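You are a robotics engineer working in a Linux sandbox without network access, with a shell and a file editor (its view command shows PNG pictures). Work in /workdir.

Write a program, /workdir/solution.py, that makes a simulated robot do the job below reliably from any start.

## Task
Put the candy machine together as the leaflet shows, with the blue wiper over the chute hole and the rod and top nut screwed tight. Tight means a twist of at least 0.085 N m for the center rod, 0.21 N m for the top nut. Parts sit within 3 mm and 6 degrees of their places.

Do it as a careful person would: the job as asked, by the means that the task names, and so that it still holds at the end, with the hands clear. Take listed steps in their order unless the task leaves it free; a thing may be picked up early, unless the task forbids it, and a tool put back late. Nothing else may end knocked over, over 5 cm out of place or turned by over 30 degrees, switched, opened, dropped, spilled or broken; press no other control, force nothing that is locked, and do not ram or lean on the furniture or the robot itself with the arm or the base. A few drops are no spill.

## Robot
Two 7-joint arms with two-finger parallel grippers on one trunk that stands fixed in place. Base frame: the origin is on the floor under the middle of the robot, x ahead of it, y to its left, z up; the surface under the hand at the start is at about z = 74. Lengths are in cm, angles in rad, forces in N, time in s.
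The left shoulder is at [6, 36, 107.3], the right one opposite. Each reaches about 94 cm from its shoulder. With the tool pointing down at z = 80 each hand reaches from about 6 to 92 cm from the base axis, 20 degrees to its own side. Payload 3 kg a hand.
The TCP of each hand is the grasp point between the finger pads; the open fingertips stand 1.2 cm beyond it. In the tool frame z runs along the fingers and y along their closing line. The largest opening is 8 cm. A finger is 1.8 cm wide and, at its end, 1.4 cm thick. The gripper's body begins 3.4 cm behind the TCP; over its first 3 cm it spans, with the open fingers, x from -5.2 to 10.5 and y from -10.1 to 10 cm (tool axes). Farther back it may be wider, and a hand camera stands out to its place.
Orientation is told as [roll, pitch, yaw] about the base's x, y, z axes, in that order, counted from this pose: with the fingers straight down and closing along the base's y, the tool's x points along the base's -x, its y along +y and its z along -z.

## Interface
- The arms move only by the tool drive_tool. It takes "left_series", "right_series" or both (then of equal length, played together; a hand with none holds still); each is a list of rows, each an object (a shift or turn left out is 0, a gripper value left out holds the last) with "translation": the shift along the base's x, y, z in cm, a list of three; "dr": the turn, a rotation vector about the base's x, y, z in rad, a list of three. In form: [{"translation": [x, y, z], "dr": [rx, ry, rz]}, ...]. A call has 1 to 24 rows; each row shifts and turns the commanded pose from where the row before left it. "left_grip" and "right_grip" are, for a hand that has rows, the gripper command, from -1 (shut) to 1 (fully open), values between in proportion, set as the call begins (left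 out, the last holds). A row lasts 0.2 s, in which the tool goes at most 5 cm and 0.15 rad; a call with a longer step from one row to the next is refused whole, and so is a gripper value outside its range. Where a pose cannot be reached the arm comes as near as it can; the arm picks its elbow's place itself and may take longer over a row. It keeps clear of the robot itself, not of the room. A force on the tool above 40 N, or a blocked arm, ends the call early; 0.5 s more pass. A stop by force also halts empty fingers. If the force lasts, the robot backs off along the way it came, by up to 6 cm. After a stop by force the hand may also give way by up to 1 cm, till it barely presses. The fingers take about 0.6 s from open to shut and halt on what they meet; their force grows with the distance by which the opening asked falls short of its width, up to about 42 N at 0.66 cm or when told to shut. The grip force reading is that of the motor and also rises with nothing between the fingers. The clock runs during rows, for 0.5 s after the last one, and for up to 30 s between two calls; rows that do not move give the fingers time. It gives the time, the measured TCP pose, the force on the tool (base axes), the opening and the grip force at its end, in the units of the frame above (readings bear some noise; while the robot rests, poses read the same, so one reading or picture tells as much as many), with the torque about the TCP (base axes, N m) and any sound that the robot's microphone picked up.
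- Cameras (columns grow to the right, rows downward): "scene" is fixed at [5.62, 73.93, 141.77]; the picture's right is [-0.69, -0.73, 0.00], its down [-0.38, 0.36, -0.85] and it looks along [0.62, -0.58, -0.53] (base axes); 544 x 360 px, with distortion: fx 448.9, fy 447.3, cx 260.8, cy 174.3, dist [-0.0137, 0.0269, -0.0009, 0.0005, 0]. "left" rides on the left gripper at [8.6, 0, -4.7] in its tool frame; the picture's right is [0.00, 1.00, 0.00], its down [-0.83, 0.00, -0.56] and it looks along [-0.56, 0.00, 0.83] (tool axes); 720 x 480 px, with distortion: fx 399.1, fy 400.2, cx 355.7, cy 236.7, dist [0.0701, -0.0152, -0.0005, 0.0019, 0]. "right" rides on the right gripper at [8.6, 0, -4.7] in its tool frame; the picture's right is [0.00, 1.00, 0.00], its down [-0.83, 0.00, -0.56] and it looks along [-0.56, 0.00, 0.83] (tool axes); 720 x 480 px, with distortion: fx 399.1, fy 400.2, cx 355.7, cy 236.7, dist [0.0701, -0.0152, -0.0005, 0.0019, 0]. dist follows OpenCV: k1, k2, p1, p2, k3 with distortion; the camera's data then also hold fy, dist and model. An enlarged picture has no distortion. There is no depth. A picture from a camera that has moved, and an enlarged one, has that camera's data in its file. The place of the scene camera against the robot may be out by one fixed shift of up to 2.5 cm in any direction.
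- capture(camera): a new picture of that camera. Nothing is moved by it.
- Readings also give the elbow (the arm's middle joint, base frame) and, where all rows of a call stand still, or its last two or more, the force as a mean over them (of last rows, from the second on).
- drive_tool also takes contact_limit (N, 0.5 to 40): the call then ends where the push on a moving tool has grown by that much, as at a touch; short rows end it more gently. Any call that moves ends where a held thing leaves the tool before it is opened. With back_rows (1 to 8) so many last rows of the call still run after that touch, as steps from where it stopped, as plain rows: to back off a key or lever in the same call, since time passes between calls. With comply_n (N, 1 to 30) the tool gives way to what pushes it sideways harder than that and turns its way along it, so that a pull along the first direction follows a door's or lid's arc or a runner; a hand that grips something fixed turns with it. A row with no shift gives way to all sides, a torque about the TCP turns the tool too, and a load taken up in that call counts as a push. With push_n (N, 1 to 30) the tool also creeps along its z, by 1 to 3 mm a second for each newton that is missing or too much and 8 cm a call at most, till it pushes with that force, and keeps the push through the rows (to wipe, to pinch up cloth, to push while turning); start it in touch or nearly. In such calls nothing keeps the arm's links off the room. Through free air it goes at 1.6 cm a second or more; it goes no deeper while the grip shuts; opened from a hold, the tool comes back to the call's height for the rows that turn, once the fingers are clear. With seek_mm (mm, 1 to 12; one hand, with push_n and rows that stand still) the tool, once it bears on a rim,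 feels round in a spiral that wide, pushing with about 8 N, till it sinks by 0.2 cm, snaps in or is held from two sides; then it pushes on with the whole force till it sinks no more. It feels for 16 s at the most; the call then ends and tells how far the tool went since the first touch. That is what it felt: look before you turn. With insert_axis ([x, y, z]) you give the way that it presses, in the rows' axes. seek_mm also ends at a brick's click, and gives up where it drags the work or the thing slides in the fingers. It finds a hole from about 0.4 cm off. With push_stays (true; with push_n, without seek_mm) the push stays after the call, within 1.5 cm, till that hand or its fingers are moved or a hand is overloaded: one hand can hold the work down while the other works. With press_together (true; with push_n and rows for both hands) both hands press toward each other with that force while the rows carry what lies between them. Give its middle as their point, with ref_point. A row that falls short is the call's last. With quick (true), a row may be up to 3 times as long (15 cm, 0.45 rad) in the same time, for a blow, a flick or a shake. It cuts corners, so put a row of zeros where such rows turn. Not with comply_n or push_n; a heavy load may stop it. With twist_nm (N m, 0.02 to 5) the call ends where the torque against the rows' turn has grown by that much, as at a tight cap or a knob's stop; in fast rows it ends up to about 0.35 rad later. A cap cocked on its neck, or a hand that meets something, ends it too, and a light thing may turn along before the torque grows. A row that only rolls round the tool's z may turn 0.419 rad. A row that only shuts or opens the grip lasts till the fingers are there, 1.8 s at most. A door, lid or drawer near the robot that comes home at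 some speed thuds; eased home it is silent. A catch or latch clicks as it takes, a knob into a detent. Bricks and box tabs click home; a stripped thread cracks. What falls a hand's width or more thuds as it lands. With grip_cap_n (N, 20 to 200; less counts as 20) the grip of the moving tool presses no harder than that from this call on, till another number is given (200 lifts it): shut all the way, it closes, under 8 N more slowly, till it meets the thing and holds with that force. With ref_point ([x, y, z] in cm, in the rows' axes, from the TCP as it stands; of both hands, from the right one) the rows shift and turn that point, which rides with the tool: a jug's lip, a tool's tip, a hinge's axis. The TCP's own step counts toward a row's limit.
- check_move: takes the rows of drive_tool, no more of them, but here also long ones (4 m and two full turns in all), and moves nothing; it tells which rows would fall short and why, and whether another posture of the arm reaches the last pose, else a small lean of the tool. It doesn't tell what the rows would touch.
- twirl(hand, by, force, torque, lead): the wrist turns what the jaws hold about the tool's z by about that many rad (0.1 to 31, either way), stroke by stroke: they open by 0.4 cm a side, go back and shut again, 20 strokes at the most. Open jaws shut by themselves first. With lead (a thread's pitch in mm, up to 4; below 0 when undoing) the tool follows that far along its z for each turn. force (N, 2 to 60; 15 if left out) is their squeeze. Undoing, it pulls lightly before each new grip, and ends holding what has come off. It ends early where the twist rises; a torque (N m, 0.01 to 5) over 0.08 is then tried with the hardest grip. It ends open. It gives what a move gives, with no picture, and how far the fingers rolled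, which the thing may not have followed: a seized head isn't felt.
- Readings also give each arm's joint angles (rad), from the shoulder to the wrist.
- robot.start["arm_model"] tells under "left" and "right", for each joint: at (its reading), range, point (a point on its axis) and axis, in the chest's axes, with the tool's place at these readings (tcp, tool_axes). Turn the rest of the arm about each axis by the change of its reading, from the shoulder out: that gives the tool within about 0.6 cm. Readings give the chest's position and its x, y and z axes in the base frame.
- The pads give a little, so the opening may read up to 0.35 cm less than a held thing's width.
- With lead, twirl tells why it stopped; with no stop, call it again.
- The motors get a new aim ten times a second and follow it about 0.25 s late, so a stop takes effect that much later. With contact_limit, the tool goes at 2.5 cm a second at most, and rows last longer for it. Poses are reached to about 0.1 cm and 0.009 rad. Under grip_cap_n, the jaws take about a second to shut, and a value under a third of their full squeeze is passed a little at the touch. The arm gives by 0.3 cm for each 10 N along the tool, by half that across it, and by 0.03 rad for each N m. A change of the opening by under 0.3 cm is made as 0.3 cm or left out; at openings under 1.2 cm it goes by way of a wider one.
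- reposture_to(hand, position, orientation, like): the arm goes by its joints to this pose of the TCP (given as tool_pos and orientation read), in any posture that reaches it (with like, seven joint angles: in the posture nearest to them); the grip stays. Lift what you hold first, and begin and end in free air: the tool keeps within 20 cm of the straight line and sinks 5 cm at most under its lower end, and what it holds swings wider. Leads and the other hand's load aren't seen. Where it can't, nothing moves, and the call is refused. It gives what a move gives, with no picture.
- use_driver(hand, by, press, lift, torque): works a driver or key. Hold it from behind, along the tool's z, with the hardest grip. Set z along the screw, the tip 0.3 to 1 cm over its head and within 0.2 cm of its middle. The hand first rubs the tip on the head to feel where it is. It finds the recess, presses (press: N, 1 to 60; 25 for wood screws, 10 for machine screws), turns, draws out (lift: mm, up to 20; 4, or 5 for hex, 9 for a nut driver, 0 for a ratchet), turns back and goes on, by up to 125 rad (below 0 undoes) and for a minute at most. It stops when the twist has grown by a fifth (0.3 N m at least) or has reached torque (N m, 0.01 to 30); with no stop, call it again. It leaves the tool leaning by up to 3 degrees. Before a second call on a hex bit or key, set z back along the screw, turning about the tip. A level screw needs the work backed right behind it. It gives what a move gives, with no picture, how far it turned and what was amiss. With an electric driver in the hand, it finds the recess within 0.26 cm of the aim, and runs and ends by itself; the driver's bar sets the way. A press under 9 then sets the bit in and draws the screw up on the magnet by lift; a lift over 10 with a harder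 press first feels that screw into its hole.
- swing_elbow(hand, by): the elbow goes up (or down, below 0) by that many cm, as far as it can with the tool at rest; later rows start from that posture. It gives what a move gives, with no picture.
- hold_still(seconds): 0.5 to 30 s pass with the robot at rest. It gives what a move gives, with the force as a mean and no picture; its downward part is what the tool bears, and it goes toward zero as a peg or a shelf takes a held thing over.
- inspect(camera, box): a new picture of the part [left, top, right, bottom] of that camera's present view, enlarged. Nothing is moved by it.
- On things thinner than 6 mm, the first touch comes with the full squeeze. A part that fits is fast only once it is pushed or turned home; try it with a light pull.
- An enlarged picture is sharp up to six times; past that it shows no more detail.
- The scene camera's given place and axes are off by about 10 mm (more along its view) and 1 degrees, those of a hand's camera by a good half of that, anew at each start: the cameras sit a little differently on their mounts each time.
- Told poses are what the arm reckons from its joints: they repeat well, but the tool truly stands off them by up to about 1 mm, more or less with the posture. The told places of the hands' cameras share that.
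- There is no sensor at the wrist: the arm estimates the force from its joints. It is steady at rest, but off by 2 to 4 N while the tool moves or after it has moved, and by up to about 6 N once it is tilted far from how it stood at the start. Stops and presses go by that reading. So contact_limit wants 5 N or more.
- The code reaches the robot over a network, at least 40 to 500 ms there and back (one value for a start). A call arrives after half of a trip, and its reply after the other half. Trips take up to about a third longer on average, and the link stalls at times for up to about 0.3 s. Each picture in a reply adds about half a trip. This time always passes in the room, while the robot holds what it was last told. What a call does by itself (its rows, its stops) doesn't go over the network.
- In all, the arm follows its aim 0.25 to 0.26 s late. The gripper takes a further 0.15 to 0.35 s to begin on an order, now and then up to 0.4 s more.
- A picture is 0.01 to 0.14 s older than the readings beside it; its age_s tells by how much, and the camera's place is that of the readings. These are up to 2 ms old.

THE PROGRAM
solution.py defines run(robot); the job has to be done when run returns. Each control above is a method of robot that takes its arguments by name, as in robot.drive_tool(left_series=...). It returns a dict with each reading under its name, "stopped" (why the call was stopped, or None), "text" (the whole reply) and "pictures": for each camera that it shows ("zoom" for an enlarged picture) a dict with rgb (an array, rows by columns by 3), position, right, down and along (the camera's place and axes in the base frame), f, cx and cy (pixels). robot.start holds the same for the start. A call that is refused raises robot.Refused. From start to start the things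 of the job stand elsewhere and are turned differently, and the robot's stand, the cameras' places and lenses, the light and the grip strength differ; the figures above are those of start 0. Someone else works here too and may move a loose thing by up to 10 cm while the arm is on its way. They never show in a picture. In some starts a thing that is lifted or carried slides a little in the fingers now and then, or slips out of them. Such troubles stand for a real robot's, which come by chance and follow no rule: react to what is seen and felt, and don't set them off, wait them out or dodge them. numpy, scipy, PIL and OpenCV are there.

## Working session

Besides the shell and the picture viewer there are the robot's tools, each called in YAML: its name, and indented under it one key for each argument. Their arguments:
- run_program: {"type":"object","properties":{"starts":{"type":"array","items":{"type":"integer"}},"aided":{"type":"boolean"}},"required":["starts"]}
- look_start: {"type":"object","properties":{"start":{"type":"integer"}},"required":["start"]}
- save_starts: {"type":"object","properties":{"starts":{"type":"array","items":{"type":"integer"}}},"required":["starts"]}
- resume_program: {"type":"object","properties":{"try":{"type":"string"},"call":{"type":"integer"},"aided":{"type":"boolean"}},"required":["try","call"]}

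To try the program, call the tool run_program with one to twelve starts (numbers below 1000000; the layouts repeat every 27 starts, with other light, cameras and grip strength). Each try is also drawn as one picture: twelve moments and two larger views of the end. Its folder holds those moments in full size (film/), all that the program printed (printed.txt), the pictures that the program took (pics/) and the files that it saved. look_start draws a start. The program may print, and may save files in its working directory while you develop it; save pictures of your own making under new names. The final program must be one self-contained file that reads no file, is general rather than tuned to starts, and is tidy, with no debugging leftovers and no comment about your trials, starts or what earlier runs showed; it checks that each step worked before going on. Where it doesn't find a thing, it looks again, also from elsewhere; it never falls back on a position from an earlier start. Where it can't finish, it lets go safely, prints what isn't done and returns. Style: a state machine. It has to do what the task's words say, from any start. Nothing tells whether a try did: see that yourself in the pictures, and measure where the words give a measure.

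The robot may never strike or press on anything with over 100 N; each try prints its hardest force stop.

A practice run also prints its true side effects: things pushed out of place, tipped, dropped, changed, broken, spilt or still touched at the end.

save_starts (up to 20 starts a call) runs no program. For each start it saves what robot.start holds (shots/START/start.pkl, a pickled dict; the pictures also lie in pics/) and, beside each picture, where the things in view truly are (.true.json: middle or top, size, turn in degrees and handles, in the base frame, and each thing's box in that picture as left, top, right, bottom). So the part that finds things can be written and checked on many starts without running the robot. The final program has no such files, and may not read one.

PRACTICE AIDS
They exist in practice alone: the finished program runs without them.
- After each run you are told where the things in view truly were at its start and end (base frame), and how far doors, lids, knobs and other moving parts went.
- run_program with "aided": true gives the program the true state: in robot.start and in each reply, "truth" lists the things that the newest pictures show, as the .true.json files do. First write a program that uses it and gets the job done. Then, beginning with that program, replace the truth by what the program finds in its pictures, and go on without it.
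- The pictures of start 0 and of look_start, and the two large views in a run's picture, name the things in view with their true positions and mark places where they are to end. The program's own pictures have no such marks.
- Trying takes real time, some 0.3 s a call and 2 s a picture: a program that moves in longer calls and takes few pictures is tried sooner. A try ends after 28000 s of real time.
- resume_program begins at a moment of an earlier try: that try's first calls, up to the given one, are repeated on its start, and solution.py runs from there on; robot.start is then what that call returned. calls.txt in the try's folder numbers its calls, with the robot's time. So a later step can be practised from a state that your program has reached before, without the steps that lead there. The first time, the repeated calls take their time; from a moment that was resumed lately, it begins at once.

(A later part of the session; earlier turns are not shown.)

```bash
cd /workdir && cat src/e_room.py src/f_plan.py
```

```text
# ---------------------------------------------------------------- the parts and the room that things take up

class Solid:
    """A box, or with two half sizes a cylinder or a ring, that tells how far points are from it."""
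    ring = 0.0

    def __init__(self, T, half, corners, rounding=0.0, ring=0.0):
        self.into, self.half, self.rounding, self.ring = inverse(T), np.array(half) - rounding, rounding, ring
        self.corners = apply(T, corners)

    def distance(self, points):
        local = abs(apply(self.into, points))
        if len(self.half) == 2:
            local = np.stack([abs(np.hypot(local[..., 0], local[..., 1]) - self.ring), local[..., 2]], -1)
        beyond = local - self.half
        return norm(np.maximum(beyond, 0), axis=-1) + np.minimum(beyond.max(-1), 0) - self.rounding


def drum(T, radius, z0, z1, rounding=0.0):
    half = (z1 - z0) / 2
    corners = [hoop(radius - rounding * (1 - np.cos(a)), side * (half - rounding * (1 - np.sin(a))), 0.5)
               for side in (-1, 1) for a in (0, 0.5, 1)]
    return Solid(T @ lift(z0 + half), (radius, half), np.concatenate(corners), rounding)


def tube(T, inner, outer, z0, z1):
    half = (z1 - z0) / 2
    return Solid(T @ lift(z0 + half), ((outer - inner) / 2, half), np.r_[hoop(outer, -half), hoop(outer, half)],
                 ring=(outer + inner) / 2)


def block(T, x0, x1, y0, y1, z0, z1):
    low, high = np.array([x0, y0, z0]), np.array([x1, y1, z1])
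    half = (high - low) / 2
    return Solid(T @ pose(low + half), half, half * list(itertools.product((-1, 1), repeat=3)))


def grid(x0, x1, y0, y1, z0, z1, spacing=1.4):
    """Points on the faces of a box."""
    axes = [np.linspace(a, b, int(np.ceil(abs(b - a) / spacing)) + 1) for a, b in ((x0, x1), (y0, y1), (z0, z1))]
    points = np.array(list(itertools.product(*axes)))
    return points[(np.isclose(points, [x0, y0, z0]) | np.isclose(points, [x1, y1, z1])).any(1)]


def hoop(radius, z, spacing=1.5):
    corners = polygon(radius, max(6, int(2 * np.pi * radius / spacing)))
    return np.c_[corners, np.full(len(corners), z)]


HAND_BODY = np.concatenate([
    grid(-2, 2, -9.8, 9.8, -3.4, -3.4), grid(-2.7, 2.7, -10.3, 10.3, -6.5, -6.5, 1.8),
    grid(-3.2, 3.2, -10.3, 10.3, -10.5, -10.5, 3.3), grid(-5.2, -3, -1.7, 1.7, -8, -4.1, 2.0),
    [(x, y, z) for x, z in ((9.6, -4.6), (10.9, -6.4), (8.7, -8), (7.3, -6), (5, -7.5)) for y in (-1.3, 1.3)],
    grid(-3.2, 3.2, -9, -9, -15, -11, 3.3),
    hoop(4.5, -11, 2.5), hoop(4.6, -16, 3), hoop(5.5, -21, 3), hoop(5.5, -27, 3)])


def finger_points(width):
    one = np.concatenate([grid(-0.87, 0.87, 0, 1.4, 1.22, 1.22, 0.9), grid(-1, 1, 1.5, 1.5, -0.5, -0.5),
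                          grid(-1.05, 1.05, 2.6, 2.6, -2.4, -2.4)]) + [0, width / 2, 0]
    return np.r_[one, one * [1, -1, 1]]


def body_solids(tool):
    return [block(tool, -2.2, 2.2, -10, 10, -7, -3.4), block(tool, -3.2, 3.2, -10.3, 10.3, -15, -6),
            block(tool, -5.2, 10.9, -1.7, 1.7, -8, -4.1), drum(tool, 5.5, -28, -10)]


def finger_solids(tool, width):
    return [block(tool, -1, 1, *sorted(side * np.array([width / 2, width / 2 + thickness])), z0, z1)
            for side in (-1, 1) for thickness, z0, z1 in ((1.5, -1.2, 1.22), (2.6, -3.4, -1.2))]


def distance_to(solids, points):
    """How far sets of points stay from all of the solids."""
    return np.min([solid.distance(points).min(-1) for solid in solids], 0)


Patch = namedtuple('Patch', 'colour radius height marks')
Grip = namedtuple('Grip', 'width z force below aside play', defaults=[False, (0.0, 0.0, 0.0), 1.8])
Thread = namedtuple('Thread', 'length twist squeeze')
THREAD_PITCH = 0.1
RECOGNISED = 0.58


@dataclass(eq=False)
class Part:
    """What is known of a part beforehand, and where it was last seen.

    patch: the spot of colour that it shows, with the points of its own at which
    that may be centred. drums: the room that it takes up.
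    seat: its place in the machine's frame. turns: how many like positions it has
    in a full turn, 0 if it is round. stops: the heights at which it is held still
    and looked at on its way down. gate: the height at which its close fit begins.
    thread: how far it is screwed down, the twist (N m) that counts as tight, and a
    squeeze at which the pads slip a little above that. under: the grip for when it
    has fallen over. lying: the patch that it shows then, if that is another.
    A grip tells the width between the pads, the TCP's height on the part, the squeeze,
    how far beside the part's axis it is, and the play between the open fingers.
    """
    name: str
    shape: Shape
    patch: Patch
    drums: list
    grip: Grip
    seat: np.ndarray
    turns: int
    stops: tuple
    gate: float
    thread: Thread = None
    under: Grip = None
    lying: Patch = None
    pose: np.ndarray = None
    placed: bool = False
    tight: bool = False

    def done(self):
        return self.placed and (self.tight or not self.thread)

    def note(self, fit):
        """Takes a fit for the part's pose if it is good enough, and tells whether it was.

        A rim that is seen edge-on fits any straight line, so a flat part on its side needs more support.
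        """
        good = fit.support > RECOGNISED + 0.14 * (abs(fit.pose[2, 2]) < 0.85 and self.shape.height < 3)
        if good:
            self.pose = fit.pose
        return good

    def on_post(self):
        return self.seat[0, 3] == 0

    def grips(self):
        """The grips to try as the part lies: the one that faces up first, and those with little play last."""
        grips = [self.under, self.grip] if lean_of(self.pose) > rad(70) else [self.grip, self.under]
        grips = grips if abs(self.pose[2, 2]) < 0.8 else grips[:1]
        return grips + [grip._replace(play=0.8) for grip in grips]

    def mark(self):
        return apply(self.pose, self.patch.marks[0])

    def solids(self):
        return [drum(self.pose, *size) for size in self.drums]

    def points(self):
        return np.concatenate([hoop(radius, z) for radius, z0, z1, *_ in self.drums
                               for z in np.linspace(max(z0, 0), z1, int((z1 - z0) / 3) + 2)])

    def middle(self):
        return apply(self.pose, self.shape.middle)

    def lowest(self):
        return apply(self.pose, self.points())[:, 2].min()

    def size(self):
        return max(2 * self.shape.radius, self.shape.height)


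def list_parts():
    """The parts in the leaflet's order."""
    steel = (-0.18, 0.44, -0.05)
    return [
        Part('gear', gear_shape(), Patch((-0.16, 0.44, -1.5), 2.3, 1.6, [0.9 * UP]), [(2.45, 0, 0.8), (1.3, 0, 2.8)],
             Grip(2.2, 3.1, 40), lift(7.0), 6, (17.0,), SQUARE_Z, under=Grip(4.9, -0.35, 30, True)),
        Part('wheel', wheel_shape(), Patch((-0.18, 0.45, 0.3), 4.3, 1.8, [1.1 * UP]), [(4.4, 0, 1.1), (1.86, 0, 2.4)],
             Grip(3.34, 2.7, 40), lift(7.8), 6, (17.0,), 9.8, under=Grip(3.4, -0.55, 30, True, (0, 2.75, 0), 0.8)),
        Part('wiper', wiper_shape(), Patch((-0.82, 0.92, -0.47), 2.6, 1.1, [(2.2, 0, 0.4)]), [(4.4, 0, 0.25), (1.3, 0, 1.7)],
             Grip(2.6, 1.9, 40), lift(10.2), 1, (17.0,), SQUARE_Z, under=Grip(2.6, -0.1, 40, True)),
        Part('rod', rod_shape(), Patch(steel, 0.5, 10.0, [9.3 * UP]), [(0.7, 0, 8.6), (0.3, 0, 10.9)],
             Grip(1.4, 7.9, 40), lift(SQUARE_Z), 0, (16.0,), POST_Z, Thread(0.6, 0.085, 22), Grip(1.4, 2.4, 40, True),
             Patch(steel, 0.7, 1.2, np.outer([1, 3.2, 5.4, 7.6], UP))),
        Part('globe', globe_shape(), Patch((-0.12, 0.23, 0.0), 6.3, 5.7, [5 * UP]), [(6.6, -1.3, 10.1, 5.6), (2.7, 9, 11.15)],
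             Grip(5.4, 11.3, 25), lift(LEDGE_Z), 0, (25.5, 12.5), RIM_Z, under=Grip(0.3, -0.3, 30, True, (0, 5.03, 0))),
        Part('lid', lid_shape(), Patch((0.84, 0.29, -1.0), 2.8, 2.0, [1.3 * UP]), [(2.9, 0, 1.6)],
             Grip(5.8, 1.8, 25), lift(20.1), 0, (26.5,), 22.8, under=Grip(5.8, 0.25, 25, True)),
        Part('nut', nut_shape(), Patch(steel, 1.3, 2.1, [1.4 * UP]), [(1.4, 0, 2.3)],
             Grip(2.8, 1.85, 40), lift(21.7), 0, (25.5,), 22.8, Thread(0.6, 0.21, 28), Grip(2.8, 0.35, 40, True)),
        Part('dish', dish_shape(), Patch(steel, 2.6, 2.4, [1.7 * UP]), [(2.7, 0, 2.0)],
             Grip(5.4, 2.3, 20), pose([SEAT_X, 0, 0.95]), 0, (7.5,), 1.3, under=Grip(4.2, -0.5, 20, True))]


BOARD_Z = 0.9
CARRY_Z = 13.5
HANGING = 3.5
AMPLE = 3.0
BATCH = 300


def carried(poses, points):
    return points @ np.swapaxes(poses[..., :3, :3], -1, -2) + poses[..., None, :3, 3]


class Room:
    """Where the machine, the leaflet and the parts are. free holds points that are known to lie in free air."""

    def __init__(self, free):
        self.free = free
        self.machine = self.frame = None
        self.leaflet = []
        self.parts = list_parts()
        self.extras = []
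        self.bounds = (-25.0, 20.0, -56.0, 56.0)

    @property
    def table(self):
        return self.machine[2, 3]

    def part(self, name):
        return next(part for part in self.parts if part.name == name)

    def put_machine(self, T):
        """Notes where the base stands; what sits in it goes along."""
        for part in self.parts:
            if part.placed:
                part.pose = T @ inverse(self.machine) @ part.pose
        self.machine = T

    def seat_error(self, part):
        """How far a part is from its seat: aside, above, and in angle."""
        off = inverse(self.machine @ part.seat) @ part.pose
        twist = abs(wrap(bearing(off[:3, 0]), 2 * np.pi / part.turns)) if part.turns else 0.0
        x, y, above = apply(off, part.shape.middle) - part.shape.middle
        return np.hypot(x, y), above, max(lean_of(off), twist)

    def judge(self, part):
        """Notes whether a part is in its seat, or on its thread; the wheel's seat is turned as the gear is."""
        aside, above, angle = self.seat_error(part)
        part.placed = aside < 0.28 and angle < rad(5) and above < (part.thread.length + 0.4 if part.thread else 0.25)
        part.tight = part.tight and part.placed and above < 0.35
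        if part.placed and part.name == 'gear':
            wheel = self.part('wheel')
            wheel.seat = pose(wheel.seat[:3, 3]) @ spin(bearing((inverse(self.machine) @ part.pose)[:3, 0]))

    def over_well(self, T):
        return norm((T - self.machine)[:2, 3]) < 5

    def let_fall(self, part):
        """Notes that a part which nothing holds has come down, onto the table or towards its seat."""
        ground = self.table + (part.seat[2, 3] if self.over_well(part.pose) else BOARD_Z)
        part.pose = shifted(part.pose, min(ground - part.lowest(), 0) * UP)

    def due(self, part):
        return all(other.done() for other in self.parts[:self.parts.index(part)])

    def before(self, part):
        """The room as it will be when all that comes before a part is in its seat."""
        room = copy.copy(self)
        count = self.parts.index(part)
        room.parts = [replace(other, pose=self.machine @ other.seat) for other in self.parts[:count]] + self.parts[count:]
        return room

    def with_hand(self, hand):
        """The room with a hand and its load standing in it."""
        room = copy.copy(self)
        room.extras = [*self.extras, *body_solids(hand.pose), *finger_solids(hand.pose, hand.width)]
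        if hand.load:
            room.extras += replace(hand.load, pose=hand.held_pose()).solids()
        return room

    def put_leaflet(self, T, half_width):
        leaning = T @ pose(rotation=turn([0, -LEAFLET_LEAN, 0]))
        self.leaflet = [block(leaning, -1.5, 0.1, -half_width, half_width, 0, 30.3),
                        block(T, -15.5, -7, -half_width, half_width, 0, 12), block(T, -7, -3, -half_width, half_width, 0, 5)]

    def put_table(self, T):
        """Notes the frame in which the table's bounds are told; till the leaflet is seen, all behind the base counts as it."""
        self.frame = levelled(T)
        self.put_leaflet(self.frame @ pose([-9, 0, 0]), 40)

    def solids(self, without=None):
        T = self.machine
        solids = [drum(T, 6.2, 0, 1.0), drum(T, 5.8, 0, FLOOR_Z), tube(T, 4.6, 5.8, 0, RIM_Z), drum(T, 0.5, 0, POST_Z),
                  block(T, 0, 12.8, -3.4, 3.4, 0, 1.3), block(T, 0, 6.45, -1.7, 1.7, 0, 5.5),
                  block(T, -2.2, 2.2, 0, 7.6, 2.7, 5.4), *self.leaflet, *self.extras]
        for part in self.parts:
            if part is not without and part.pose is not None:
                solids += part.solids()
        return solids

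    def walls(self):
        """Whatever lies behind the table and beside it counts as a wall, with things hanging on it.

        A side wall runs on past the table's front, till it nears a place that is known to be free.
        """
        back, front, left, right = self.bounds
        x, y, _ = apply(inverse(self.frame), self.free).T
        left_end, right_end = (max(front, x[gap < HANGING + 2].min(initial=130) - 12) for gap in (y - left, right - y))
        grounds = np.array([(back - 40, back, left, right), (back, left_end, left - 40, left), (back, right_end, right, right + 40)])
        return [block(self.frame, *(ground + [-out, out, -out, out]), z, 100)
                for ground in grounds for out, z in ((0, 0), (HANGING, 25))]

    def headroom(self, without=None):
        """A height that clears all loose parts, wherever they may have been moved."""
        heights = [part.size() if part.pose is None else np.ptp(apply(part.pose, part.points())[:, 2])
                   for part in self.parts if part is not without and not part.placed]
        return min(BOARD_Z + max(heights, default=0) + 2.5, CARRY_Z)

    def clearance(self, poses, points, without=None, floor=BOARD_Z):
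        """For each pose, how far the points that ride with it stay from everything."""
        if poses[..., 0, 0].size > BATCH:
            flat = poses.reshape(-1, 4, 4)
            return np.concatenate([self.clearance(flat[first:first + BATCH], points, without, floor)
                                   for first in range(0, len(flat), BATCH)]).reshape(poses.shape[:-2])
        world = carried(poses, points)
        least = np.minimum(world[..., 2].min(-1) - self.table - floor, AMPLE)
        centres, extent = world.mean(-2), norm(points - points.mean(0), axis=1).max()
        for solid in self.solids(without) + self.walls():
            near = solid.distance(centres) < extent + AMPLE
            least[near] = np.minimum(least[near], solid.distance(world[near]).min(-1))
        return least

    def screens(self, without=None):
        """What may hide a thing from a camera."""
        return [(MACHINE, self.machine)] + [(part.shape, part.pose) for part in self.parts
                                            if part is not without and part.pose is not None]


# ---------------------------------------------------------------- planning

YAWS = rad(np.arange(0, 360, 15))
PITCHES = rad([-50, -40, -35, -30, -20, -10, 0, 10, 20, 30, 40, 50, 57])
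STANDOFF = 6.0
RELEASE = 1.2
PINCH = 0.75
STROKE_STEP = 0.14

Option = namedtuple('Option', 'cost hand tool detail', defaults=[None])


def ranked(options):
    return sorted((option for option in options if np.isfinite(option.cost)), key=lambda option: option.cost)


def penalty(value, least, enough):
    """Nothing from enough on, 1 at least, and endless below that."""
    return np.where(value < least, np.inf, (np.maximum(enough - value, 0) / (enough - least)) ** 2)


def backed_off(tools, distance=STANDOFF):
    return tools @ lift(-distance)


def arm_cost(hand, poses, leeway=0.0):
    """Grows near the arm's limits, and as the wrist straightens, which makes the elbow wander."""
    return penalty(hand.ease(poses), 0.8 - leeway, 3.5) + (np.maximum(0.6 - hand.posture(poses)[1], 0) / 0.2) ** 2


def lane_cost(hand, room, tools, heights=(), without=None, floor=BOARD_Z, leeway=0.0):
    """The cost of tool poses that are come to along the fingers, and are also raised by the heights."""
    lane = np.array([*(backed_off(tools, share * STANDOFF) for share in (0, 0.5, 1)),
                     *(shifted(tools, height * UP) for height in heights)])
    cost = arm_cost(hand, lane, leeway).max(0)
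    fair = np.isfinite(cost)
    cost[fair] += 2 * penalty(room.clearance(lane[:, fair], HAND_BODY, without, floor).min(0), 0.4 - leeway, 1.8)
    return cost


def opening_for(grip):
    return min(grip.width + grip.play, WIDEST)


def finger_room(room, part, grip, tools):
    """How far the open fingers stay from the ground and from other things, and the hand's body from the part."""
    ground = np.clip(part.lowest() - room.table, 0, BOARD_Z)
    fingers = room.clearance(tools, finger_points(opening_for(grip)), part, ground - 0.2)
    return np.minimum(fingers, distance_to(part.solids(), carried(tools, HAND_BODY)))


def edge_room(part, grip, tools):
    """How far fingers that reach in from below stay from those edges of a part which stand out beyond the grip."""
    edges = part.shape.points[norm(part.shape.points[:, :2], axis=1) > grip.width / 2 + 0.3]
    if not grip.below or not len(edges):
        return np.full(len(tools), AMPLE)
    return distance_to(finger_solids(np.eye(4), grip.width + 0.6), carried(inverse(tools) @ part.pose, edges[::2]))


def pick_cost(hand, room, part, grip, tools):
    cost = lane_cost(hand, room, tools, (1.5,), part) + 0.1 * abs(hand.posture(tools)[2])
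    fair = np.isfinite(cost)
    cost[fair] += penalty(finger_room(room, part, grip, tools[fair]), 0.25, 0.5)
    return cost


def place_cost(hand, room, part, holds, leeway=0.0):
    """The cost of tool poses, given in the part's frame, with the part in its seat."""
    tools = room.machine @ part.seat @ holds
    rise = part.stops[0] - part.seat[2, 3] if part.on_post() else 1.0
    slant = np.arccos(-(tools @ NOMINAL_MOUNT)[..., 2, 2])
    cost = lane_cost(hand, room, tools, (rise / 2, rise), part, 0.0, leeway) + (np.maximum(slant - rad(40), 0) / rad(30)) ** 2
    if not part.on_post():
        lane = np.array([backed_off(tools, distance) for distance in (0, 1.5, 3)])
        cost += 2 * penalty(room.clearance(lane, finger_points(part.grip.width + RELEASE), part, 0.0).min(0), 0.4 - leeway, 1.2)
    return cost


def seatings(part):
    """The turns about its axis at which a part may be seated, as indices into YAWS."""
    return np.arange(0, len(YAWS), len(YAWS) // (part.turns or len(YAWS)))


def misfit(part, yaws):
    """Endless where the fingers would not close on the flats of a six-sided hub."""
    return np.where((part.turns == 6) & (abs(wrap(yaws, np.pi / 3)) > 0.01), np.inf, 0.0)


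def usual_holds(hand, room, part, higher=0.0):
    """Tool poses in a part's frame for each of YAWS and PITCHES, with their costs at the seat and in themselves."""
    holds = np.array([[tool_pose(UP * (part.grip.z + higher), yaw, pitch) for pitch in PITCHES] for yaw in YAWS])
    seated = place_cost(hand, room, part, holds)
    return (holds, np.min([np.roll(seated, -k, 0) for k in seatings(part)], 0),
            (PITCHES / rad(30)) ** 2 + 3 * higher + misfit(part, YAWS)[:, None])


def plan_grasps(hands, room, part):
    """Grasps that suit both where the part lies and its seat, best first."""
    grasps = []
    for hand, higher in itertools.product(hands, (0.0, 0.3, 0.6)):
        if higher and (part.grip.z > 3 or any(grasp.cost < 3 * higher for grasp in grasps)):
            continue
        holds, seated, awkward = usual_holds(hand, room, part, higher)
        fair = np.isfinite(seated + awkward)
        tools = part.pose @ holds[fair]
        costs = (seated + awkward)[fair] + pick_cost(hand, room, part, part.grip, tools)
        grasps += [Option(cost, hand, tool) for cost, tool in zip(costs, tools)]
    return ranked(grasps)


def plan_any_grasps(hands, room, part, grip):
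    """Grasps that only have to get a part out from where it lies, best first.

    A grasp is told by its yaw, pitch and roll and its shift from the usual place.
    The likeliest ones are varied a few times over, to find a way into a tight spot.
    """
    core = part.pose @ lift(grip.z) @ (OVERTURN if grip.below else np.eye(4)) @ lift(-PINCH)
    steepest = min(0.7 + lean_of(core), 1.7)
    sideways = 2.2 if part.lying and grip.below else 0.5
    low, high = np.array([[-7, -steepest, -0.35, -sideways, -0.45, 0], [7, steepest, 0.35, sideways, 0.45, 0.6]])
    narrow = (opening_for(grip) - grip.width - 0.5) / 1.3
    low, high = (limit * [1, 1, max(narrow, 0.2), 1, narrow, 1] for limit in (low, high))
    chance, grasps = np.random.default_rng(0), []
    for hand in hands:
        ways = chance.uniform(low, high, (2400, 6))
        ways[:800, 2:] = 0
        for width in (0.3, 0.2, 0.1, 0.05):
            if part.turns == 6 and (any(grip.aside) or not grip.below):
                ways[:, 0] -= wrap(ways[:, 0], np.pi / 3)
            tools = core @ np.array([tool_pose(turn(UP * yaw) @ grip.aside, yaw, pitch) @ pose(rotation=turn([roll, 0, 0]))
                                     @ pose((x, y, -PINCH - higher)) for yaw, pitch, roll, x, y, higher in ways])
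            awkward = ((ways[:, 1:] / [0.9, 0.2, 0.8 * sideways, 0.5, 0.4]) ** 2).sum(1) + (np.arccos(-tools[:, 2, 2]) / 0.6) ** 2
            _, pitch, roll, x, _, higher = abs(ways.T)
            bite = np.minimum(0.3 + 0.6 * abs(np.cos(pitch)) - higher - grip.width / 2 * roll, 0.8 - x * abs(np.cos(pitch)))
            lane = np.array([tools, backed_off(tools)])
            margin = np.min([hand.ease(lane).min(0) - 0.8, room.clearance(lane, HAND_BODY, part).min(0) - 0.4, 4 * bite,
                             4 * (finger_room(room, part, grip, tools) - 0.25), 30 * (edge_room(part, grip, tools) - 0.17)], 0)
            best = np.argsort(0.03 * awkward - np.minimum(margin, 1))[:30]
            costs = awkward[best] + pick_cost(hand, room, part, grip, tools[best]) + penalty(bite[best], 0, 0.3)
            grasps += [Option(cost, hand, tools[i]) for cost, i in zip(costs, best) if margin[i] >= 0]
            ways = np.clip(np.repeat(ways[best], 20, 0) + width * chance.normal(size=(600, 6)) * np.minimum(high, 1), low, high)
    return ranked(grasps)


def plan_takeovers(giver, taker, room):
    """The taker's poses in the frame of the giver's load that keep the hands apart, best first."""
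    part, held = giver.load, inverse(giver.hold)
    holds, seated, costs = usual_holds(taker, room, part)
    if not part.turns:
        holds = spin(wrap(bearing(held[:3, 1]), YAWS[1])) @ holds
    if room.due(part):
        costs = costs + np.minimum(seated, 12)
    lane = np.array([backed_off(holds, distance) for distance in (0, 1, 2.5, STANDOFF)])
    body = carried(lane, HAND_BODY)
    fingers = carried(lane, np.r_[finger_points(part.grip.width), finger_points(opening_for(part.grip))])
    bodies_apart = np.min([distance_to(body_solids(held), body), distance_to(body_solids(held), fingers),
                           distance_to(finger_solids(held, giver.width), body)], (0, 1))
    fingers_apart = distance_to(finger_solids(held, giver.width) + finger_solids(held, giver.width + RELEASE), fingers).min(0)
    costs = costs + 2 * penalty(bodies_apart, 0.8, 2.5) + 2 * penalty(fingers_apart, 0.2, 0.6)
    return ranked(Option(cost, taker, hold) for cost, hold in zip(costs.ravel(), holds.reshape(-1, 4, 4)))


def plan_meetings(giver, taker, room):
    """Tool poses at which the giver offers its load in front of the trunk, best first; the detail is the taker's."""
    def cost_for(hand, tools):
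        return lane_cost(hand, room, tools, floor=4.0) + 0.2 * abs(hand.posture(tools)[2]) + 3 * tools[:, 0, 2] ** 2

    towards = bearing(taker.shoulder - giver.shoulder)
    places = np.array([pose((giver.shoulder + taker.shoulder) / 2 + [ahead, 0, -3], turn_onto(UP, heading(towards + slew)))
                       @ spin(roll) for ahead in (50, 44) for slew in rad([0, -15, 15]) for roll in YAWS])
    offers = places @ inverse(giver.hold)
    offered, meetings = cost_for(giver, offers), []
    for takeover in plan_takeovers(giver, taker, room)[:16]:
        takes = places @ takeover.tool
        costs = takeover.cost + offered + cost_for(taker, takes)
        meetings += [Option(cost, giver, offer, take) for cost, offer, take in zip(costs, offers, takes)]
    return ranked(meetings)


def plan_rests(hand, room, spots):
    """Tool poses that put the load on free spots, as nearly upright as can be, best first. Each spot comes with a cost."""
    part, later = hand.load, room.before(hand.load)
    closing, points = unit(inverse(hand.hold)[:3, 1] * [1, 1, 0]), part.points()
    for tip in sorted(YAWS, key=lambda tip: 6 * abs(np.sin(tip)) + abs(wrap(tip))):
        stances = np.array([spin(yaw) @ pose(rotation=turn(tip * closing)) @ pose(-part.shape.middle) for yaw in YAWS])
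        stances = shifted(stances, (BOARD_Z - apply(stances[0], points)[:, 2].min()) * UP)
        rests = []
        for cost, spot in spots:
            places = shifted(stances, spot)
            tools = hand.tool_for(places)
            costs = cost + lane_cost(hand, later, tools, (3,)) + lane_cost(hand, room, tools, (3,))
            room_round = np.minimum(later.clearance(shifted(places, AMPLE * UP), points, floor=-AMPLE),
                                    room.clearance(places, points, floor=-AMPLE))
            costs[room_round < AMPLE] = np.inf
            rests.append(Option(costs.min(), hand, tools[costs.argmin()]))
        if ranked(rests):
            return ranked(rests)
    return []


def plan_seatings(hand, room):
    """The turns at which a hand can seat its load, best first, as seats in the machine's frame."""
    part = hand.load
    turnings = np.array([spin(yaw) for yaw in YAWS[seatings(part)]])
    costs = place_cost(hand, room, part, turnings @ inverse(hand.hold), leeway=0.35)
    return ranked(Option(cost, hand, None, seat) for cost, seat in zip(costs, part.seat @ turnings))


def plan_strokes(hands, room, part):
    """Grasps from which a part on the post can be turned clockwise, best first; the detail is by how many steps."""
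    strokes = []
    yaws = -np.arange(0, 4 * np.pi, STROKE_STEP)
    axis = pose(apply(part.pose, part.grip.z * UP))
    for hand, pitch in itertools.product(hands, rad([0, -8, -16, -24])):
        tools = axis @ np.array([tool_pose((0, 0, 0), yaw, pitch) for yaw in yaws])
        costs = lane_cost(hand, room, tools, without=part)
        for steps in (24, 18, 13, 9):
            worst = np.lib.stride_tricks.sliding_window_view(costs, steps + 1).max(1)
            strokes.append(Option(worst.min() + (pitch / rad(12)) ** 2 + 48 / steps, hand, tools[worst.argmin()], steps))
    return ranked(strokes)


def plan_route(hand, room, target):
    """Corners of a way to the target that keeps clear of everything, or None."""
    start, points = hand.pose, hand.points()
    ends = np.array([start, target])
    lowest = carried(ends, points)[..., 2].min(1)
    far = norm((target - start)[:2, 3]) > 15
    raised = ends[:, 2, 3] + np.maximum(room.table + room.headroom(hand.load) - lowest, 0) * far
    end_clearance, end_ease = room.clearance(ends, points), hand.ease(ends)
    for rise, pull in sorted(itertools.product((0, 3, 6, 10, 14, 19, 25, 32), (0, 5, 11, 20)),
                             key=lambda way: way[0] + 1.5 * way[1]):
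        heights = np.maximum(raised, raised.min() + rise)
        inward = (hand.shoulder - ends[:, :3, 3]) * [1, 1, 0]
        inward = unit(inward) * np.clip(norm(inward, axis=1, keepdims=True) - HOME_REACH, 0, pull)
        corners = [start, *shifted(ends, inward + (heights - ends[:, 2, 3])[:, None] * UP), target]
        path = np.array([T for a, b in itertools.pairwise(corners) for T in hand.way(a, b, 1.5, 0.15)])
        gone = norm((path[:, None, :3, 3] - ends[:, :3, 3]) * [1, 1, 0.1], axis=-1)
        if (hand.ease(path) < min(0.8, end_ease.min() - 0.1)).any():
            continue
        wanted = np.minimum((end_clearance - 0.25 + 0.15 * gone).min(1), 2.0)
        if (room.clearance(path, points) >= wanted).all():
            return corners[1:]
    return None


def plan_views(hands, room, point, distance, slant, unlike=(), part=None):
    """Tool poses whose camera looks at a point, best first; for a part, with nothing in the way.

    slant is the wanted angle of the sight from straight down; unlike holds camera
    places that the new one should differ from.
    """
    slants = rad(np.arange(0, 71, 10))
    found = []
    for further, hand in itertools.product((0, 6, 14), hands):
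        if further and any(view.cost < further / 4 for view in found):
            continue
        tools = np.array([[tool_pose((0, 0, 0), yaw, CAMERA_SLANT - s) for s in slants] for yaw in YAWS])
        cameras = tools @ hand.mount
        back = -cameras[..., :3, 2]
        tools = shifted(tools, point + (distance + further) * back - cameras[..., :3, 3])
        cost = 2 * arm_cost(hand, tools) + ((slants - slant) / rad(20)) ** 2 + further / 4
        cost += 0.25 * abs(hand.posture(tools)[2] - hand.posture(hand.pose)[2])
        cost += 0.01 * norm(tools[..., :3, 3] - hand.pose[:3, 3], axis=-1)
        for eye in unlike:
            cost += 6 * penalty(norm(back - unit(eye - point), axis=-1), 0, 0.7)
        fair = np.isfinite(cost)
        tools, back, cost = tools[fair], back[fair], cost[fair]
        cost += penalty(room.clearance(tools, hand.points(), floor=CARRY_Z - 2), 1.8, 3.0)
        if part is not None:
            sight = point + back[:, None] * np.linspace(3, distance, 14)[:, None]
            cost += 12 * penalty(distance_to(room.solids(part), sight), -2.5, 2.5)
        found += [Option(c, hand, tool) for c, tool in zip(cost, tools)]
    return ranked(found)
```

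```bash
cd /workdir && cat src/h_crew.py src/i_work.py
```

```text
# ---------------------------------------------------------------- moving and looking about

TABLE_GUESS = 74.0
PLAINEST = ('globe', 'lid', 'dish', 'wheel', 'wiper', 'gear', 'rod', 'nut')


class Crew:
    """Both hands in the room: takes them from place to place and lets them look."""

    def __init__(self, robot):
        self.robot = robot
        self.hands = [Hand(robot, 'left'), Hand(robot, 'right')]
        self.room = Room(np.concatenate([apply(self.home(hand), HAND_BODY) for hand in self.hands]))
        self.overview = []

    def other(self, hand):
        return self.hands[hand is self.hands[0]]

    def empty_first(self):
        return sorted(self.hands, key=lambda hand: hand.load is not None)

    def home(self, hand, yaw=rad(25)):
        return tool_pose(hand.shoulder + [HOME_REACH, -2 * hand.outward, 8], -hand.outward * yaw, 0.1)

    def park(self, hand):
        if norm((hand.pose - self.home(hand))[:3, 3]) > 1 and not self.go(hand, self.home(hand)):
            raise NoWay(f'no way leads the {hand.side} hand home')

    def go(self, hand, target):
        """Takes a hand to a pose by a free way; tells whether there was one."""
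        corners = [target] if self.room.machine is None else plan_route(hand, self.room.with_hand(self.other(hand)), target)
        if corners is None or not hand.can_follow(corners):
            return False
        stopped = hand.follow(corners)
        if stopped:
            raise Trouble(f'the {hand.side} hand was stopped on its way: {stopped}')
        hand.settle(target)
        return True

    def go_to_best(self, options):
        """Goes to the first of the planned tool poses that can be reached, with the other hand out of the way."""
        for option in options[:12]:
            self.park(self.other(option.hand))
            if self.go(option.hand, option.tool):
                return option
        raise NoWay('no way leads to the next place')

    def face(self, point, distance, slant, unlike=(), part=None):
        """Brings a camera to look at a point, and gives its hand."""
        return self.go_to_best(plan_views(self.hands, self.room, point, distance, slant, unlike, part)).hand

    def look_at_machine(self, hand, point, size):
        """An enlarged view round a point of the machine's frame, with the parts and the load that may hide it."""
        load = [(hand.load.shape, hand.held_pose())] if hand.load else []
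        return hand.look(apply(self.room.machine, point), size, self.room.screens()[1:] + load)

    def put_machine(self, T):
        self.room.put_machine(levelled(T))
        if not self.overview:
            self.room.put_table(T)

    def find_machine(self):
        """Looks for the base where it last stood, then all round."""
        known = self.room.machine
        if known is not None and self.measure_machine(known):
            return
        for yaw, hand in itertools.product(rad([25, -15, 60, -50]), self.hands):
            if self.go(hand, self.home(hand, yaw)):
                if any(self.measure_machine(guess) for guess in machine_guesses(hand.look(), TABLE_GUESS)):
                    return
        raise Trouble('the base is nowhere to be seen')

    def measure_machine(self, guess):
        """Looks closely at what may be the base; tells whether it was."""
        room, known = self.room, self.room.machine
        if known is None:
            self.put_machine(guess)
        hand = self.face(apply(guess, [2, 0, 6]), 42, rad(30))
        places = machine_guesses(hand.look(), TABLE_GUESS)
        places += [pose(place[:3, 3], guess[:3, :3]) for place in places]
        fits, views = [], []
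        for place in [*places, guess] if known is None else [guess, *places]:
            self.put_machine(place)
            views.append(self.look_at_machine(hand, [2, 0, 6], 24))
            fits.append(search(MACHINE, place, views[-1:], (2, 2, 2 if known is None else 0.3, 0.02, 0.02, 0.2), 8000, grain=1.5))
            if fits[-1].support > 0.55:
                break
        fit, view = max(zip(fits, views), key=lambda pair: pair[0].support)
        if fit.support > 0.35:
            self.put_machine(fit.pose)
            hand = self.face(apply(fit.pose, [2, 0, 7]), 34 if room.part('rod').placed else 24, rad(30), [view.eye])
            fit = refine(MACHINE, room.machine, [view, self.look_at_machine(hand, [2, 0, 7], 20)], (0.5, 0.3, 0.15, 0.08),
                         (2, 2, 2, 0.002, 0.002, 0.2))
        if fit.support > 0.42:
            self.put_machine(fit.pose)
        elif known is None:
            room.machine = None
        else:
            self.put_machine(known)
        return fit.support > 0.42

    def wide_view(self, point, unlike=()):
        return self.face(point, 38, rad(20), unlike).look(screens=self.room.screens()[:1])

    def sweep(self, sides=(38, 15, -15, -38), ahead=3.0):
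        """Wide views of the table at these places beside the machine."""
        return [self.wide_view(apply(self.room.frame, [ahead, side, 0])) for side in sides]

    def survey(self):
        """Finds the leaflet, the table's bounds and, as far as they show, the parts."""
        room = self.room
        views = self.sweep()
        fit = search(leaflet_shape(), room.frame @ pose([-10.5, 0, 0]), views, (2, 15, 0.1, 0.002, 0.002, 0.1), 8000,
                     grain=2.5, axes=room.frame[:3, :3])
        if fit.support > 0.45:
            room.put_leaflet(levelled(shifted(fit.pose, (room.table - fit.pose[2, 3]) * UP)), LEAFLET_HALF + 0.3)
        room.bounds = table_bounds(room, views)
        self.overview = views
        self.find_parts(room.parts, views)
        if room.part('rod').pose is not None:
            room.extras = [drum(room.part('rod').pose, 0.4, 0, 1.5)]

    def close_views(self, part, point, margin=3.5):
        """Enlarged views of a place from two sides."""
        views = []
        for _ in range(2):
            hand = self.face(point, 22 + part.size(), rad(30), [view.eye for view in views], part)
            views.append(hand.look(point, part.size() + margin, self.room.screens(part)))
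        return views

    def find_near(self, part, sighting, fallen):
        """Looks closely at a sighting; tells whether it was the part."""
        middle = np.minimum(sighting.point, [np.inf, np.inf, self.room.table + sighting.ground + part.shape.middle[2] + 0.5])
        try:
            views = self.close_views(part, middle, 3.5 + np.ptp(sighting.patch.marks, 0)[2])
        except NoWay:
            return False
        fit = recognise(self.room, part, sighting, views, fallen)
        inside_another = distance_to(self.room.solids(part), apply(fit.pose, [part.shape.middle])) < -0.8
        return not inside_another and part.note(fit)

    def find_part(self, part, wide_views, fallen=False):
        found = sightings(self.room, wide_views, part, part.patch)
        if fallen and part.lying:
            found = sorted(found + sightings(self.room, wide_views, part, part.lying), key=lambda each: -each.score)
        return any(self.find_near(part, sighting, fallen) for sighting in found)

    def find_parts(self, parts, wide_views, fallen=False):
        """Looks for parts, the plainest first, and gives those that were not found."""
        return [part for part in sorted(parts, key=lambda part: PLAINEST.index(part.name))
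                if not self.find_part(part, wide_views, fallen)]

    def find_at_seat(self, part):
        middle = apply(self.room.machine @ part.seat, part.shape.middle + 1.5 * UP)
        return part.note(recognise_at_seat(self.room, part, self.close_views(part, middle, 7)))

    def views_round(self, point):
        first = self.wide_view(point)
        return [first, self.wide_view(point, [first.eye])]

    def find_on_machine(self, part):
        views = self.views_round(apply(self.room.machine, part.seat[:3, 3]))
        sighting = sighting_on_machine(self.room, views, part)
        return sighting.score > 0.1 and self.find_near(part, sighting, fallen=True)

    def find_again(self, part):
        """Looks for a part where it was, round there, all over the table, on the machine and then from other places.

        Other parts that are seen to have left their places are looked for along with it.
        """
        room, missing = self.room, [part]
        rounds = [(self.sweep, lambda: self.find_on_machine(part)),
                  (lambda: self.sweep((-45, -25, 0, 25, 45), -12), lambda: self.find_at_seat(part))]
        if part.pose is not None:
            if norm((part.pose - room.machine @ part.seat)[:2, 3]) < 9 and (self.find_at_seat(part) or self.find_on_machine(part)):
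                return
            last = last_sighting(part)
            rounds.insert(0, (lambda: self.views_round(last.point * [1, 1, 0] + room.table * UP),
                              lambda: self.find_near(part, last, fallen=True)))
        for look_round, look_closely in rounds:
            views = look_round()
            strayed = [other for other in room.parts if other is not part and has_strayed(room, views, other)
                       and not self.find_near(other, last_sighting(other), fallen=False)]
            for other in strayed:
                other.pose = None
            missing = self.find_parts(missing + strayed, views, fallen=True)
            if part in missing and look_closely():
                missing.remove(part)
            if not missing:
                return
        if part in missing:
            raise Lost(f'the {part.name} is nowhere to be seen')


# ---------------------------------------------------------------- handling the parts

TOUCH = 7.0
TWIST_DOUBT = 0.05
TWIST_SPARE = 0.15
SPARE_TRAVEL = 0.3


class Worker(Crew):
    """Picks parts up, fits them and screws them down."""

    def reach_round(self, part, grip, grasps):
        """Brings open fingers round a part by the best grasp that can be reached, and gives that grasp."""
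        if not grasps:
            raise Trouble(f'no grasp suits the {part.name}')
        for hand in self.hands:
            if any(grasp.hand is hand for grasp in grasps[:12]):
                hand.set_width(opening_for(grip))
        grasp = self.go_to_best([grasp._replace(tool=backed_off(grasp.tool)) for grasp in grasps])
        hand, tool = grasp.hand, backed_off(grasp.tool, -STANDOFF)
        views = [hand.look(part.middle(), part.size() + 2, self.room.screens(part))]
        fit = unless_better(refine(part.shape, part.pose, views, spread=(0.1, 0.1, 0.05, 0.02, 0.02, 0.05)),
                            search(part.shape, part.pose, views, (0.5, 0.5, 0.05, 0.02, 0.02, 0.05), 1500, grain=0.6), 0.1)
        if fit.support < 0.5:
            raise Trouble(f'the {part.name} is no longer where it was')
        tool[:3, 3] = apply(fit.pose @ inverse(part.pose), tool[:3, 3])
        part.pose = fit.pose
        if hand.glide(tool, np.zeros(3), contact_limit=TOUCH) and norm((hand.measured - tool)[:3, 3]) > 0.5:
            raise Trouble(f'the hand touched something on its way to the {part.name}')
        return grasp

    def clasp(self, hand, part, grip):
        hand.opening = hand.width
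        hand.set_width(0, grip_cap_n=grip.force)
        if abs(hand.width - grip.width + 0.1) > 0.4:
            raise Trouble(f'the fingers missed the {part.name}')

    def pick(self, part, grip, grasps):
        hand = self.reach_round(part, grip, grasps).hand
        self.clasp(hand, part, grip)
        hand.take(part, part.pose)
        self.lift_clear(hand)
        self.sight_load(hand)
        return hand

    def lift_clear(self, hand):
        """Lifts the load off the table, or off the post if it is round that."""
        part = hand.load
        if self.room.over_well(hand.held_pose()):
            hand.shift(max(self.room.table + part.stops[0] - hand.held_pose()[2, 3], 0) * UP, 0.5, contact_limit=15)
        else:
            hand.shift((2.5 if part.name == 'rod' else 1.5) * UP, 0.3, contact_limit=15)
            ends = np.array([shifted(backed_off(hand.pose, 3), UP), shifted(hand.pose, 4 * UP)])
            margins = np.minimum(self.room.clearance(ends, hand.points()), hand.ease(ends)).clip(max=1.5)
            hand.move(ends[margins.argmax()], 1.0)

    def sight_load(self, hand):
        """Finds how the part sits in the fingers, and tells how far it has slid; only a clear picture counts for that."""
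        part, held, axes = hand.load, hand.held_pose(), hand.measured[:3, :3]
        views = [hand.look(apply(held, part.shape.middle), part.size() + 1.5, self.room.screens())]
        fit = refine(part.shape, held, views, (0.12, 0.08, 0.05), (0.1, 0.04, 0.1, 0.005, 0.01, 0.015), axes)
        fit = unless_better(fit, search(part.shape, held, views, (0.4, 0.04, 0.4, 0.02, 0.15, 0.05), 1500, grain=0.5, axes=axes))
        if fit.support < 0.7:
            fit = unless_better(fit, search(part.shape, held, views, (1.2, 0.2, 1.2, 0.3, 0.5, 0.2), 12000, grain=0.7, axes=axes))
        if fit.support < 0.45:
            raise Trouble(f'the {part.name} is not in the fingers as it should be')
        hand.hold = inverse(hand.measured) @ fit.pose
        return norm(apply(fit.pose, part.points()) - apply(held, part.points()), axis=1).max()

    def sight_machine(self, hand, part):
        """Measures the machine anew round a part's close fit from where the hand is, so that the camera's errors cancel."""
        room = self.room
        views = [self.look_at_machine(hand, [2, 0, 7], 20),
                 self.look_at_machine(hand, [part.seat[0, 3], 0, part.gate - 0.7], 2 * part.shape.radius + 3)]
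        shapes = [MACHINE, FITTED_ROD if part.gate > POST_Z else MACHINE]
        rough = search(MACHINE, room.machine, views[:1], (1.5, 1.5, 0.05, 0.002, 0.002, 0.15), 4000)
        fit = reduce(unless_better, (refine(shapes, T, views, (0.3, 0.15, 0.08, 0.05), (0.3, 0.3, 0.1, 0.002, 0.002, 0.02))
                                     for T in (room.machine, pose(rough.pose[:3, 3], room.machine[:3, :3]), rough.pose)))
        if fit.support < 0.4:
            raise Trouble('the base is no longer where it was')
        room.put_machine(levelled(fit.pose, part.gate))

    def tool_over(self, hand, seat, height):
        """The tool's pose with its load at a height over a seat; beside the post it comes in along the fingers."""
        part = hand.load
        upright = height if part.on_post() else min(height, part.gate + 0.3)
        tool = hand.tool_for(self.room.machine @ lift(upright - seat[2, 3]) @ seat)
        return backed_off(tool, (height - upright) / max(-tool[2, 2], 0.5))

    def carry(self, hand):
        """Takes the load over its seat, and gives the seat as turned for that."""
        return self.go_to_best([seating._replace(tool=self.tool_over(hand, seating.detail, hand.load.stops[0]))
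                                for seating in plan_seatings(hand, self.room)]).detail

    def aim(self, hand, seat, height):
        """Holds the load at a height over its seat and measures both."""
        if hand.move(self.tool_over(hand, seat, height), 0.5, contact_limit=TOUCH):
            raise Trouble(f'the {hand.load.name} touched something over its seat')
        self.sight_load(hand)
        self.sight_machine(hand, hand.load)

    def lower(self, hand, seat):
        """Lowers the load into its seat, or onto its thread; tells whether it got there."""
        part = hand.load
        end = seat[2, 3] + (part.thread.length if part.thread else 0)

        def gap():
            return hand.held_pose()[2, 3] - self.room.table - end

        stopped = hand.glide(self.tool_over(hand, seat, part.gate + 0.3), hand.hold[:3, 3], contact_limit=TOUCH)
        if stopped and gap() > part.gate - end + 0.4:
            return False
        stopped = stopped or hand.shift(-min(0.7, gap() - 0.1) * UP, 0.1, contact_limit=TOUCH)
        for _ in range(3):
            if not stopped and gap() > 0.4:
                stopped = hand.shift(-(gap() - 0.2) * UP, 0.3, contact_limit=TOUCH)
            if not stopped:
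                hand.shift(-(gap() + 0.6) * UP, 0.05, contact_limit=TOUCH)
            slid = gap() > 0.2 and self.sight_load(hand) > 0.25
            before = gap()
            if before < 0.2 or slid:
                break
            hand.feel_in()
            stopped = None
            if gap() > before - 0.15:
                break
        return gap() < 0.2

    def let_go(self, hand):
        hand.release()
        hand.set_width(hand.width + min(RELEASE, 0.65 * (hand.opening - hand.width)))
        hand.back_off(STANDOFF)

    def pass_over(self, giver, meetings):
        """Hands a load that is held from below to the other hand, and gives that hand."""
        taker, part = self.other(giver), giver.load
        taker.set_width(opening_for(part.grip))
        self.park(giver)
        meeting = self.go_to_best(meetings)
        planned = meeting.tool @ giver.hold
        self.sight_load(giver)
        tool = giver.held_pose() @ inverse(planned) @ meeting.detail
        if not self.go(taker, backed_off(tool)) or taker.glide(tool, np.zeros(3), contact_limit=TOUCH):
            raise Trouble(f'the {taker.side} hand did not get round the {part.name}')
        self.clasp(taker, part, part.grip)
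        place = giver.held_pose()
        self.let_go(giver)
        taker.take(part, place)
        self.sight_load(taker)
        return taker

    def set_down(self, hand):
        """Puts the load on a free spot of the table."""
        part = hand.load
        rests = plan_rests(hand, self.room, plain_spots(self.room, self.overview, part.shape.radius + 1.5))
        self.go_to_best([rest._replace(tool=shifted(rest.tool, 3 * UP)) for rest in rests])
        hand.shift(-2.6 * UP, 0.4, contact_limit=TOUCH) or hand.shift(-2.2 * UP, 0.1, contact_limit=TOUCH)
        self.let_go(hand)

    def stroke(self, hand, part, path, squeeze, **options):
        """Grips a part, turns it along a path and lets go. Gives the twist that letting go took off the wrist."""
        self.clasp(hand, part, part.grip._replace(force=squeeze))
        hand.drive(path[1:], **options)
        wound, held = hand.torque[2], hand.width > part.grip.width - 0.5
        hand.set_width(part.grip.width + 1.0)
        if not held or norm((hand.measured - path[0])[:3, 3]) > 0.4:
            raise Trouble(f'the {part.name} has moved between the fingers')
        return wound - hand.torque[2]

    def screw(self, part):
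        """Turns a part down its thread stroke by stroke, and gives the hand.

        Near the seat, short strokes try the twist that it bears. The pads slip before
        the thread strips or the base turns, so the squeeze grows only as it has to.
        """
        plan = self.reach_round(part, part.grip, plan_strokes(self.hands, self.room, part))
        hand, start, thread = plan.hand, plan.hand.pose, part.thread
        angles = STROKE_STEP * np.arange(plan.detail + 1)
        level = np.array([pose(start[:3, 3], turn(-angle * UP) @ start[:3, :3]) for angle in angles])
        travel = np.clip(self.room.seat_error(part)[1], 0, thread.length)
        lead, turned, squeeze, twists = THREAD_PITCH / (2 * np.pi), 0.0, thread.squeeze, []
        path, near = level, travel < 0.25
        while turned * lead < travel + SPARE_TRAVEL:
            if near:
                twists = sorted(twists + [self.stroke(hand, part, path[k:k + 2], squeeze) for k in range(4)])
                hand.drive(path[3::-1])
                seated = twists[-2] > 2.3 * TWIST_DOUBT
                part.tight = seated and twists[-1] > thread.twist + TWIST_DOUBT
                squeeze += 5 if seated else 1.5
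            if part.tight:
                break
            sunk = np.minimum((turned + angles) * lead, travel)
            self.stroke(hand, part, shifted(level, -sunk[:, None] * UP), squeeze, twist_nm=thread.twist + TWIST_SPARE)
            steps = norm(turn_of(level @ inverse(hand.pose)), axis=1).argmin()
            path = shifted(level, -sunk[steps] * UP)
            hand.drive(path[steps::-1])
            turned += max(angles[steps], 1.5)
            near = turned * lead > travel - 0.05 or steps < plan.detail
        hand.back_off(STANDOFF)
        part.pose = shifted(part.pose, -travel * UP)
        return hand

    def sight_seated(self, hand, part):
        """Measures where a part has ended in the machine."""
        self.sight_machine(hand, part)
        views = [hand.look(part.middle(), part.size() + 2, self.room.screens(part))]
        fit = unless_better(refine(part.shape, part.pose, views, spread=(0.2, 0.2, 0.3, 0.05, 0.05, 0.1)),
                            search(part.shape, part.pose, views, (0.3, 0.3, 0.6, 0.05, 0.05, 0.1), grain=0.6), 0.03)
        if fit.support < 0.45:
            raise Trouble(f'the {part.name} is not seen in its seat')
        part.pose = fit.pose

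    def withdraw(self, hand):
        """Takes a hand away from whatever it was at, with its load if it still has one."""
        hand.pose = hand.measured
        if any(hand.elbow_sticks_out([hand.pose])):
            hand.raise_elbow()
        if hand.load:
            hand.set_width(0)
            self.lift_clear(hand)
        elif (self.room.machine is not None
              and self.room.with_hand(self.other(hand)).clearance(hand.pose[None], hand.points())[0] < AMPLE):
            hand.set_width(min(hand.width + 1.5, WIDEST))
            hand.back_off(STANDOFF, contact_limit=2 * TOUCH)
```

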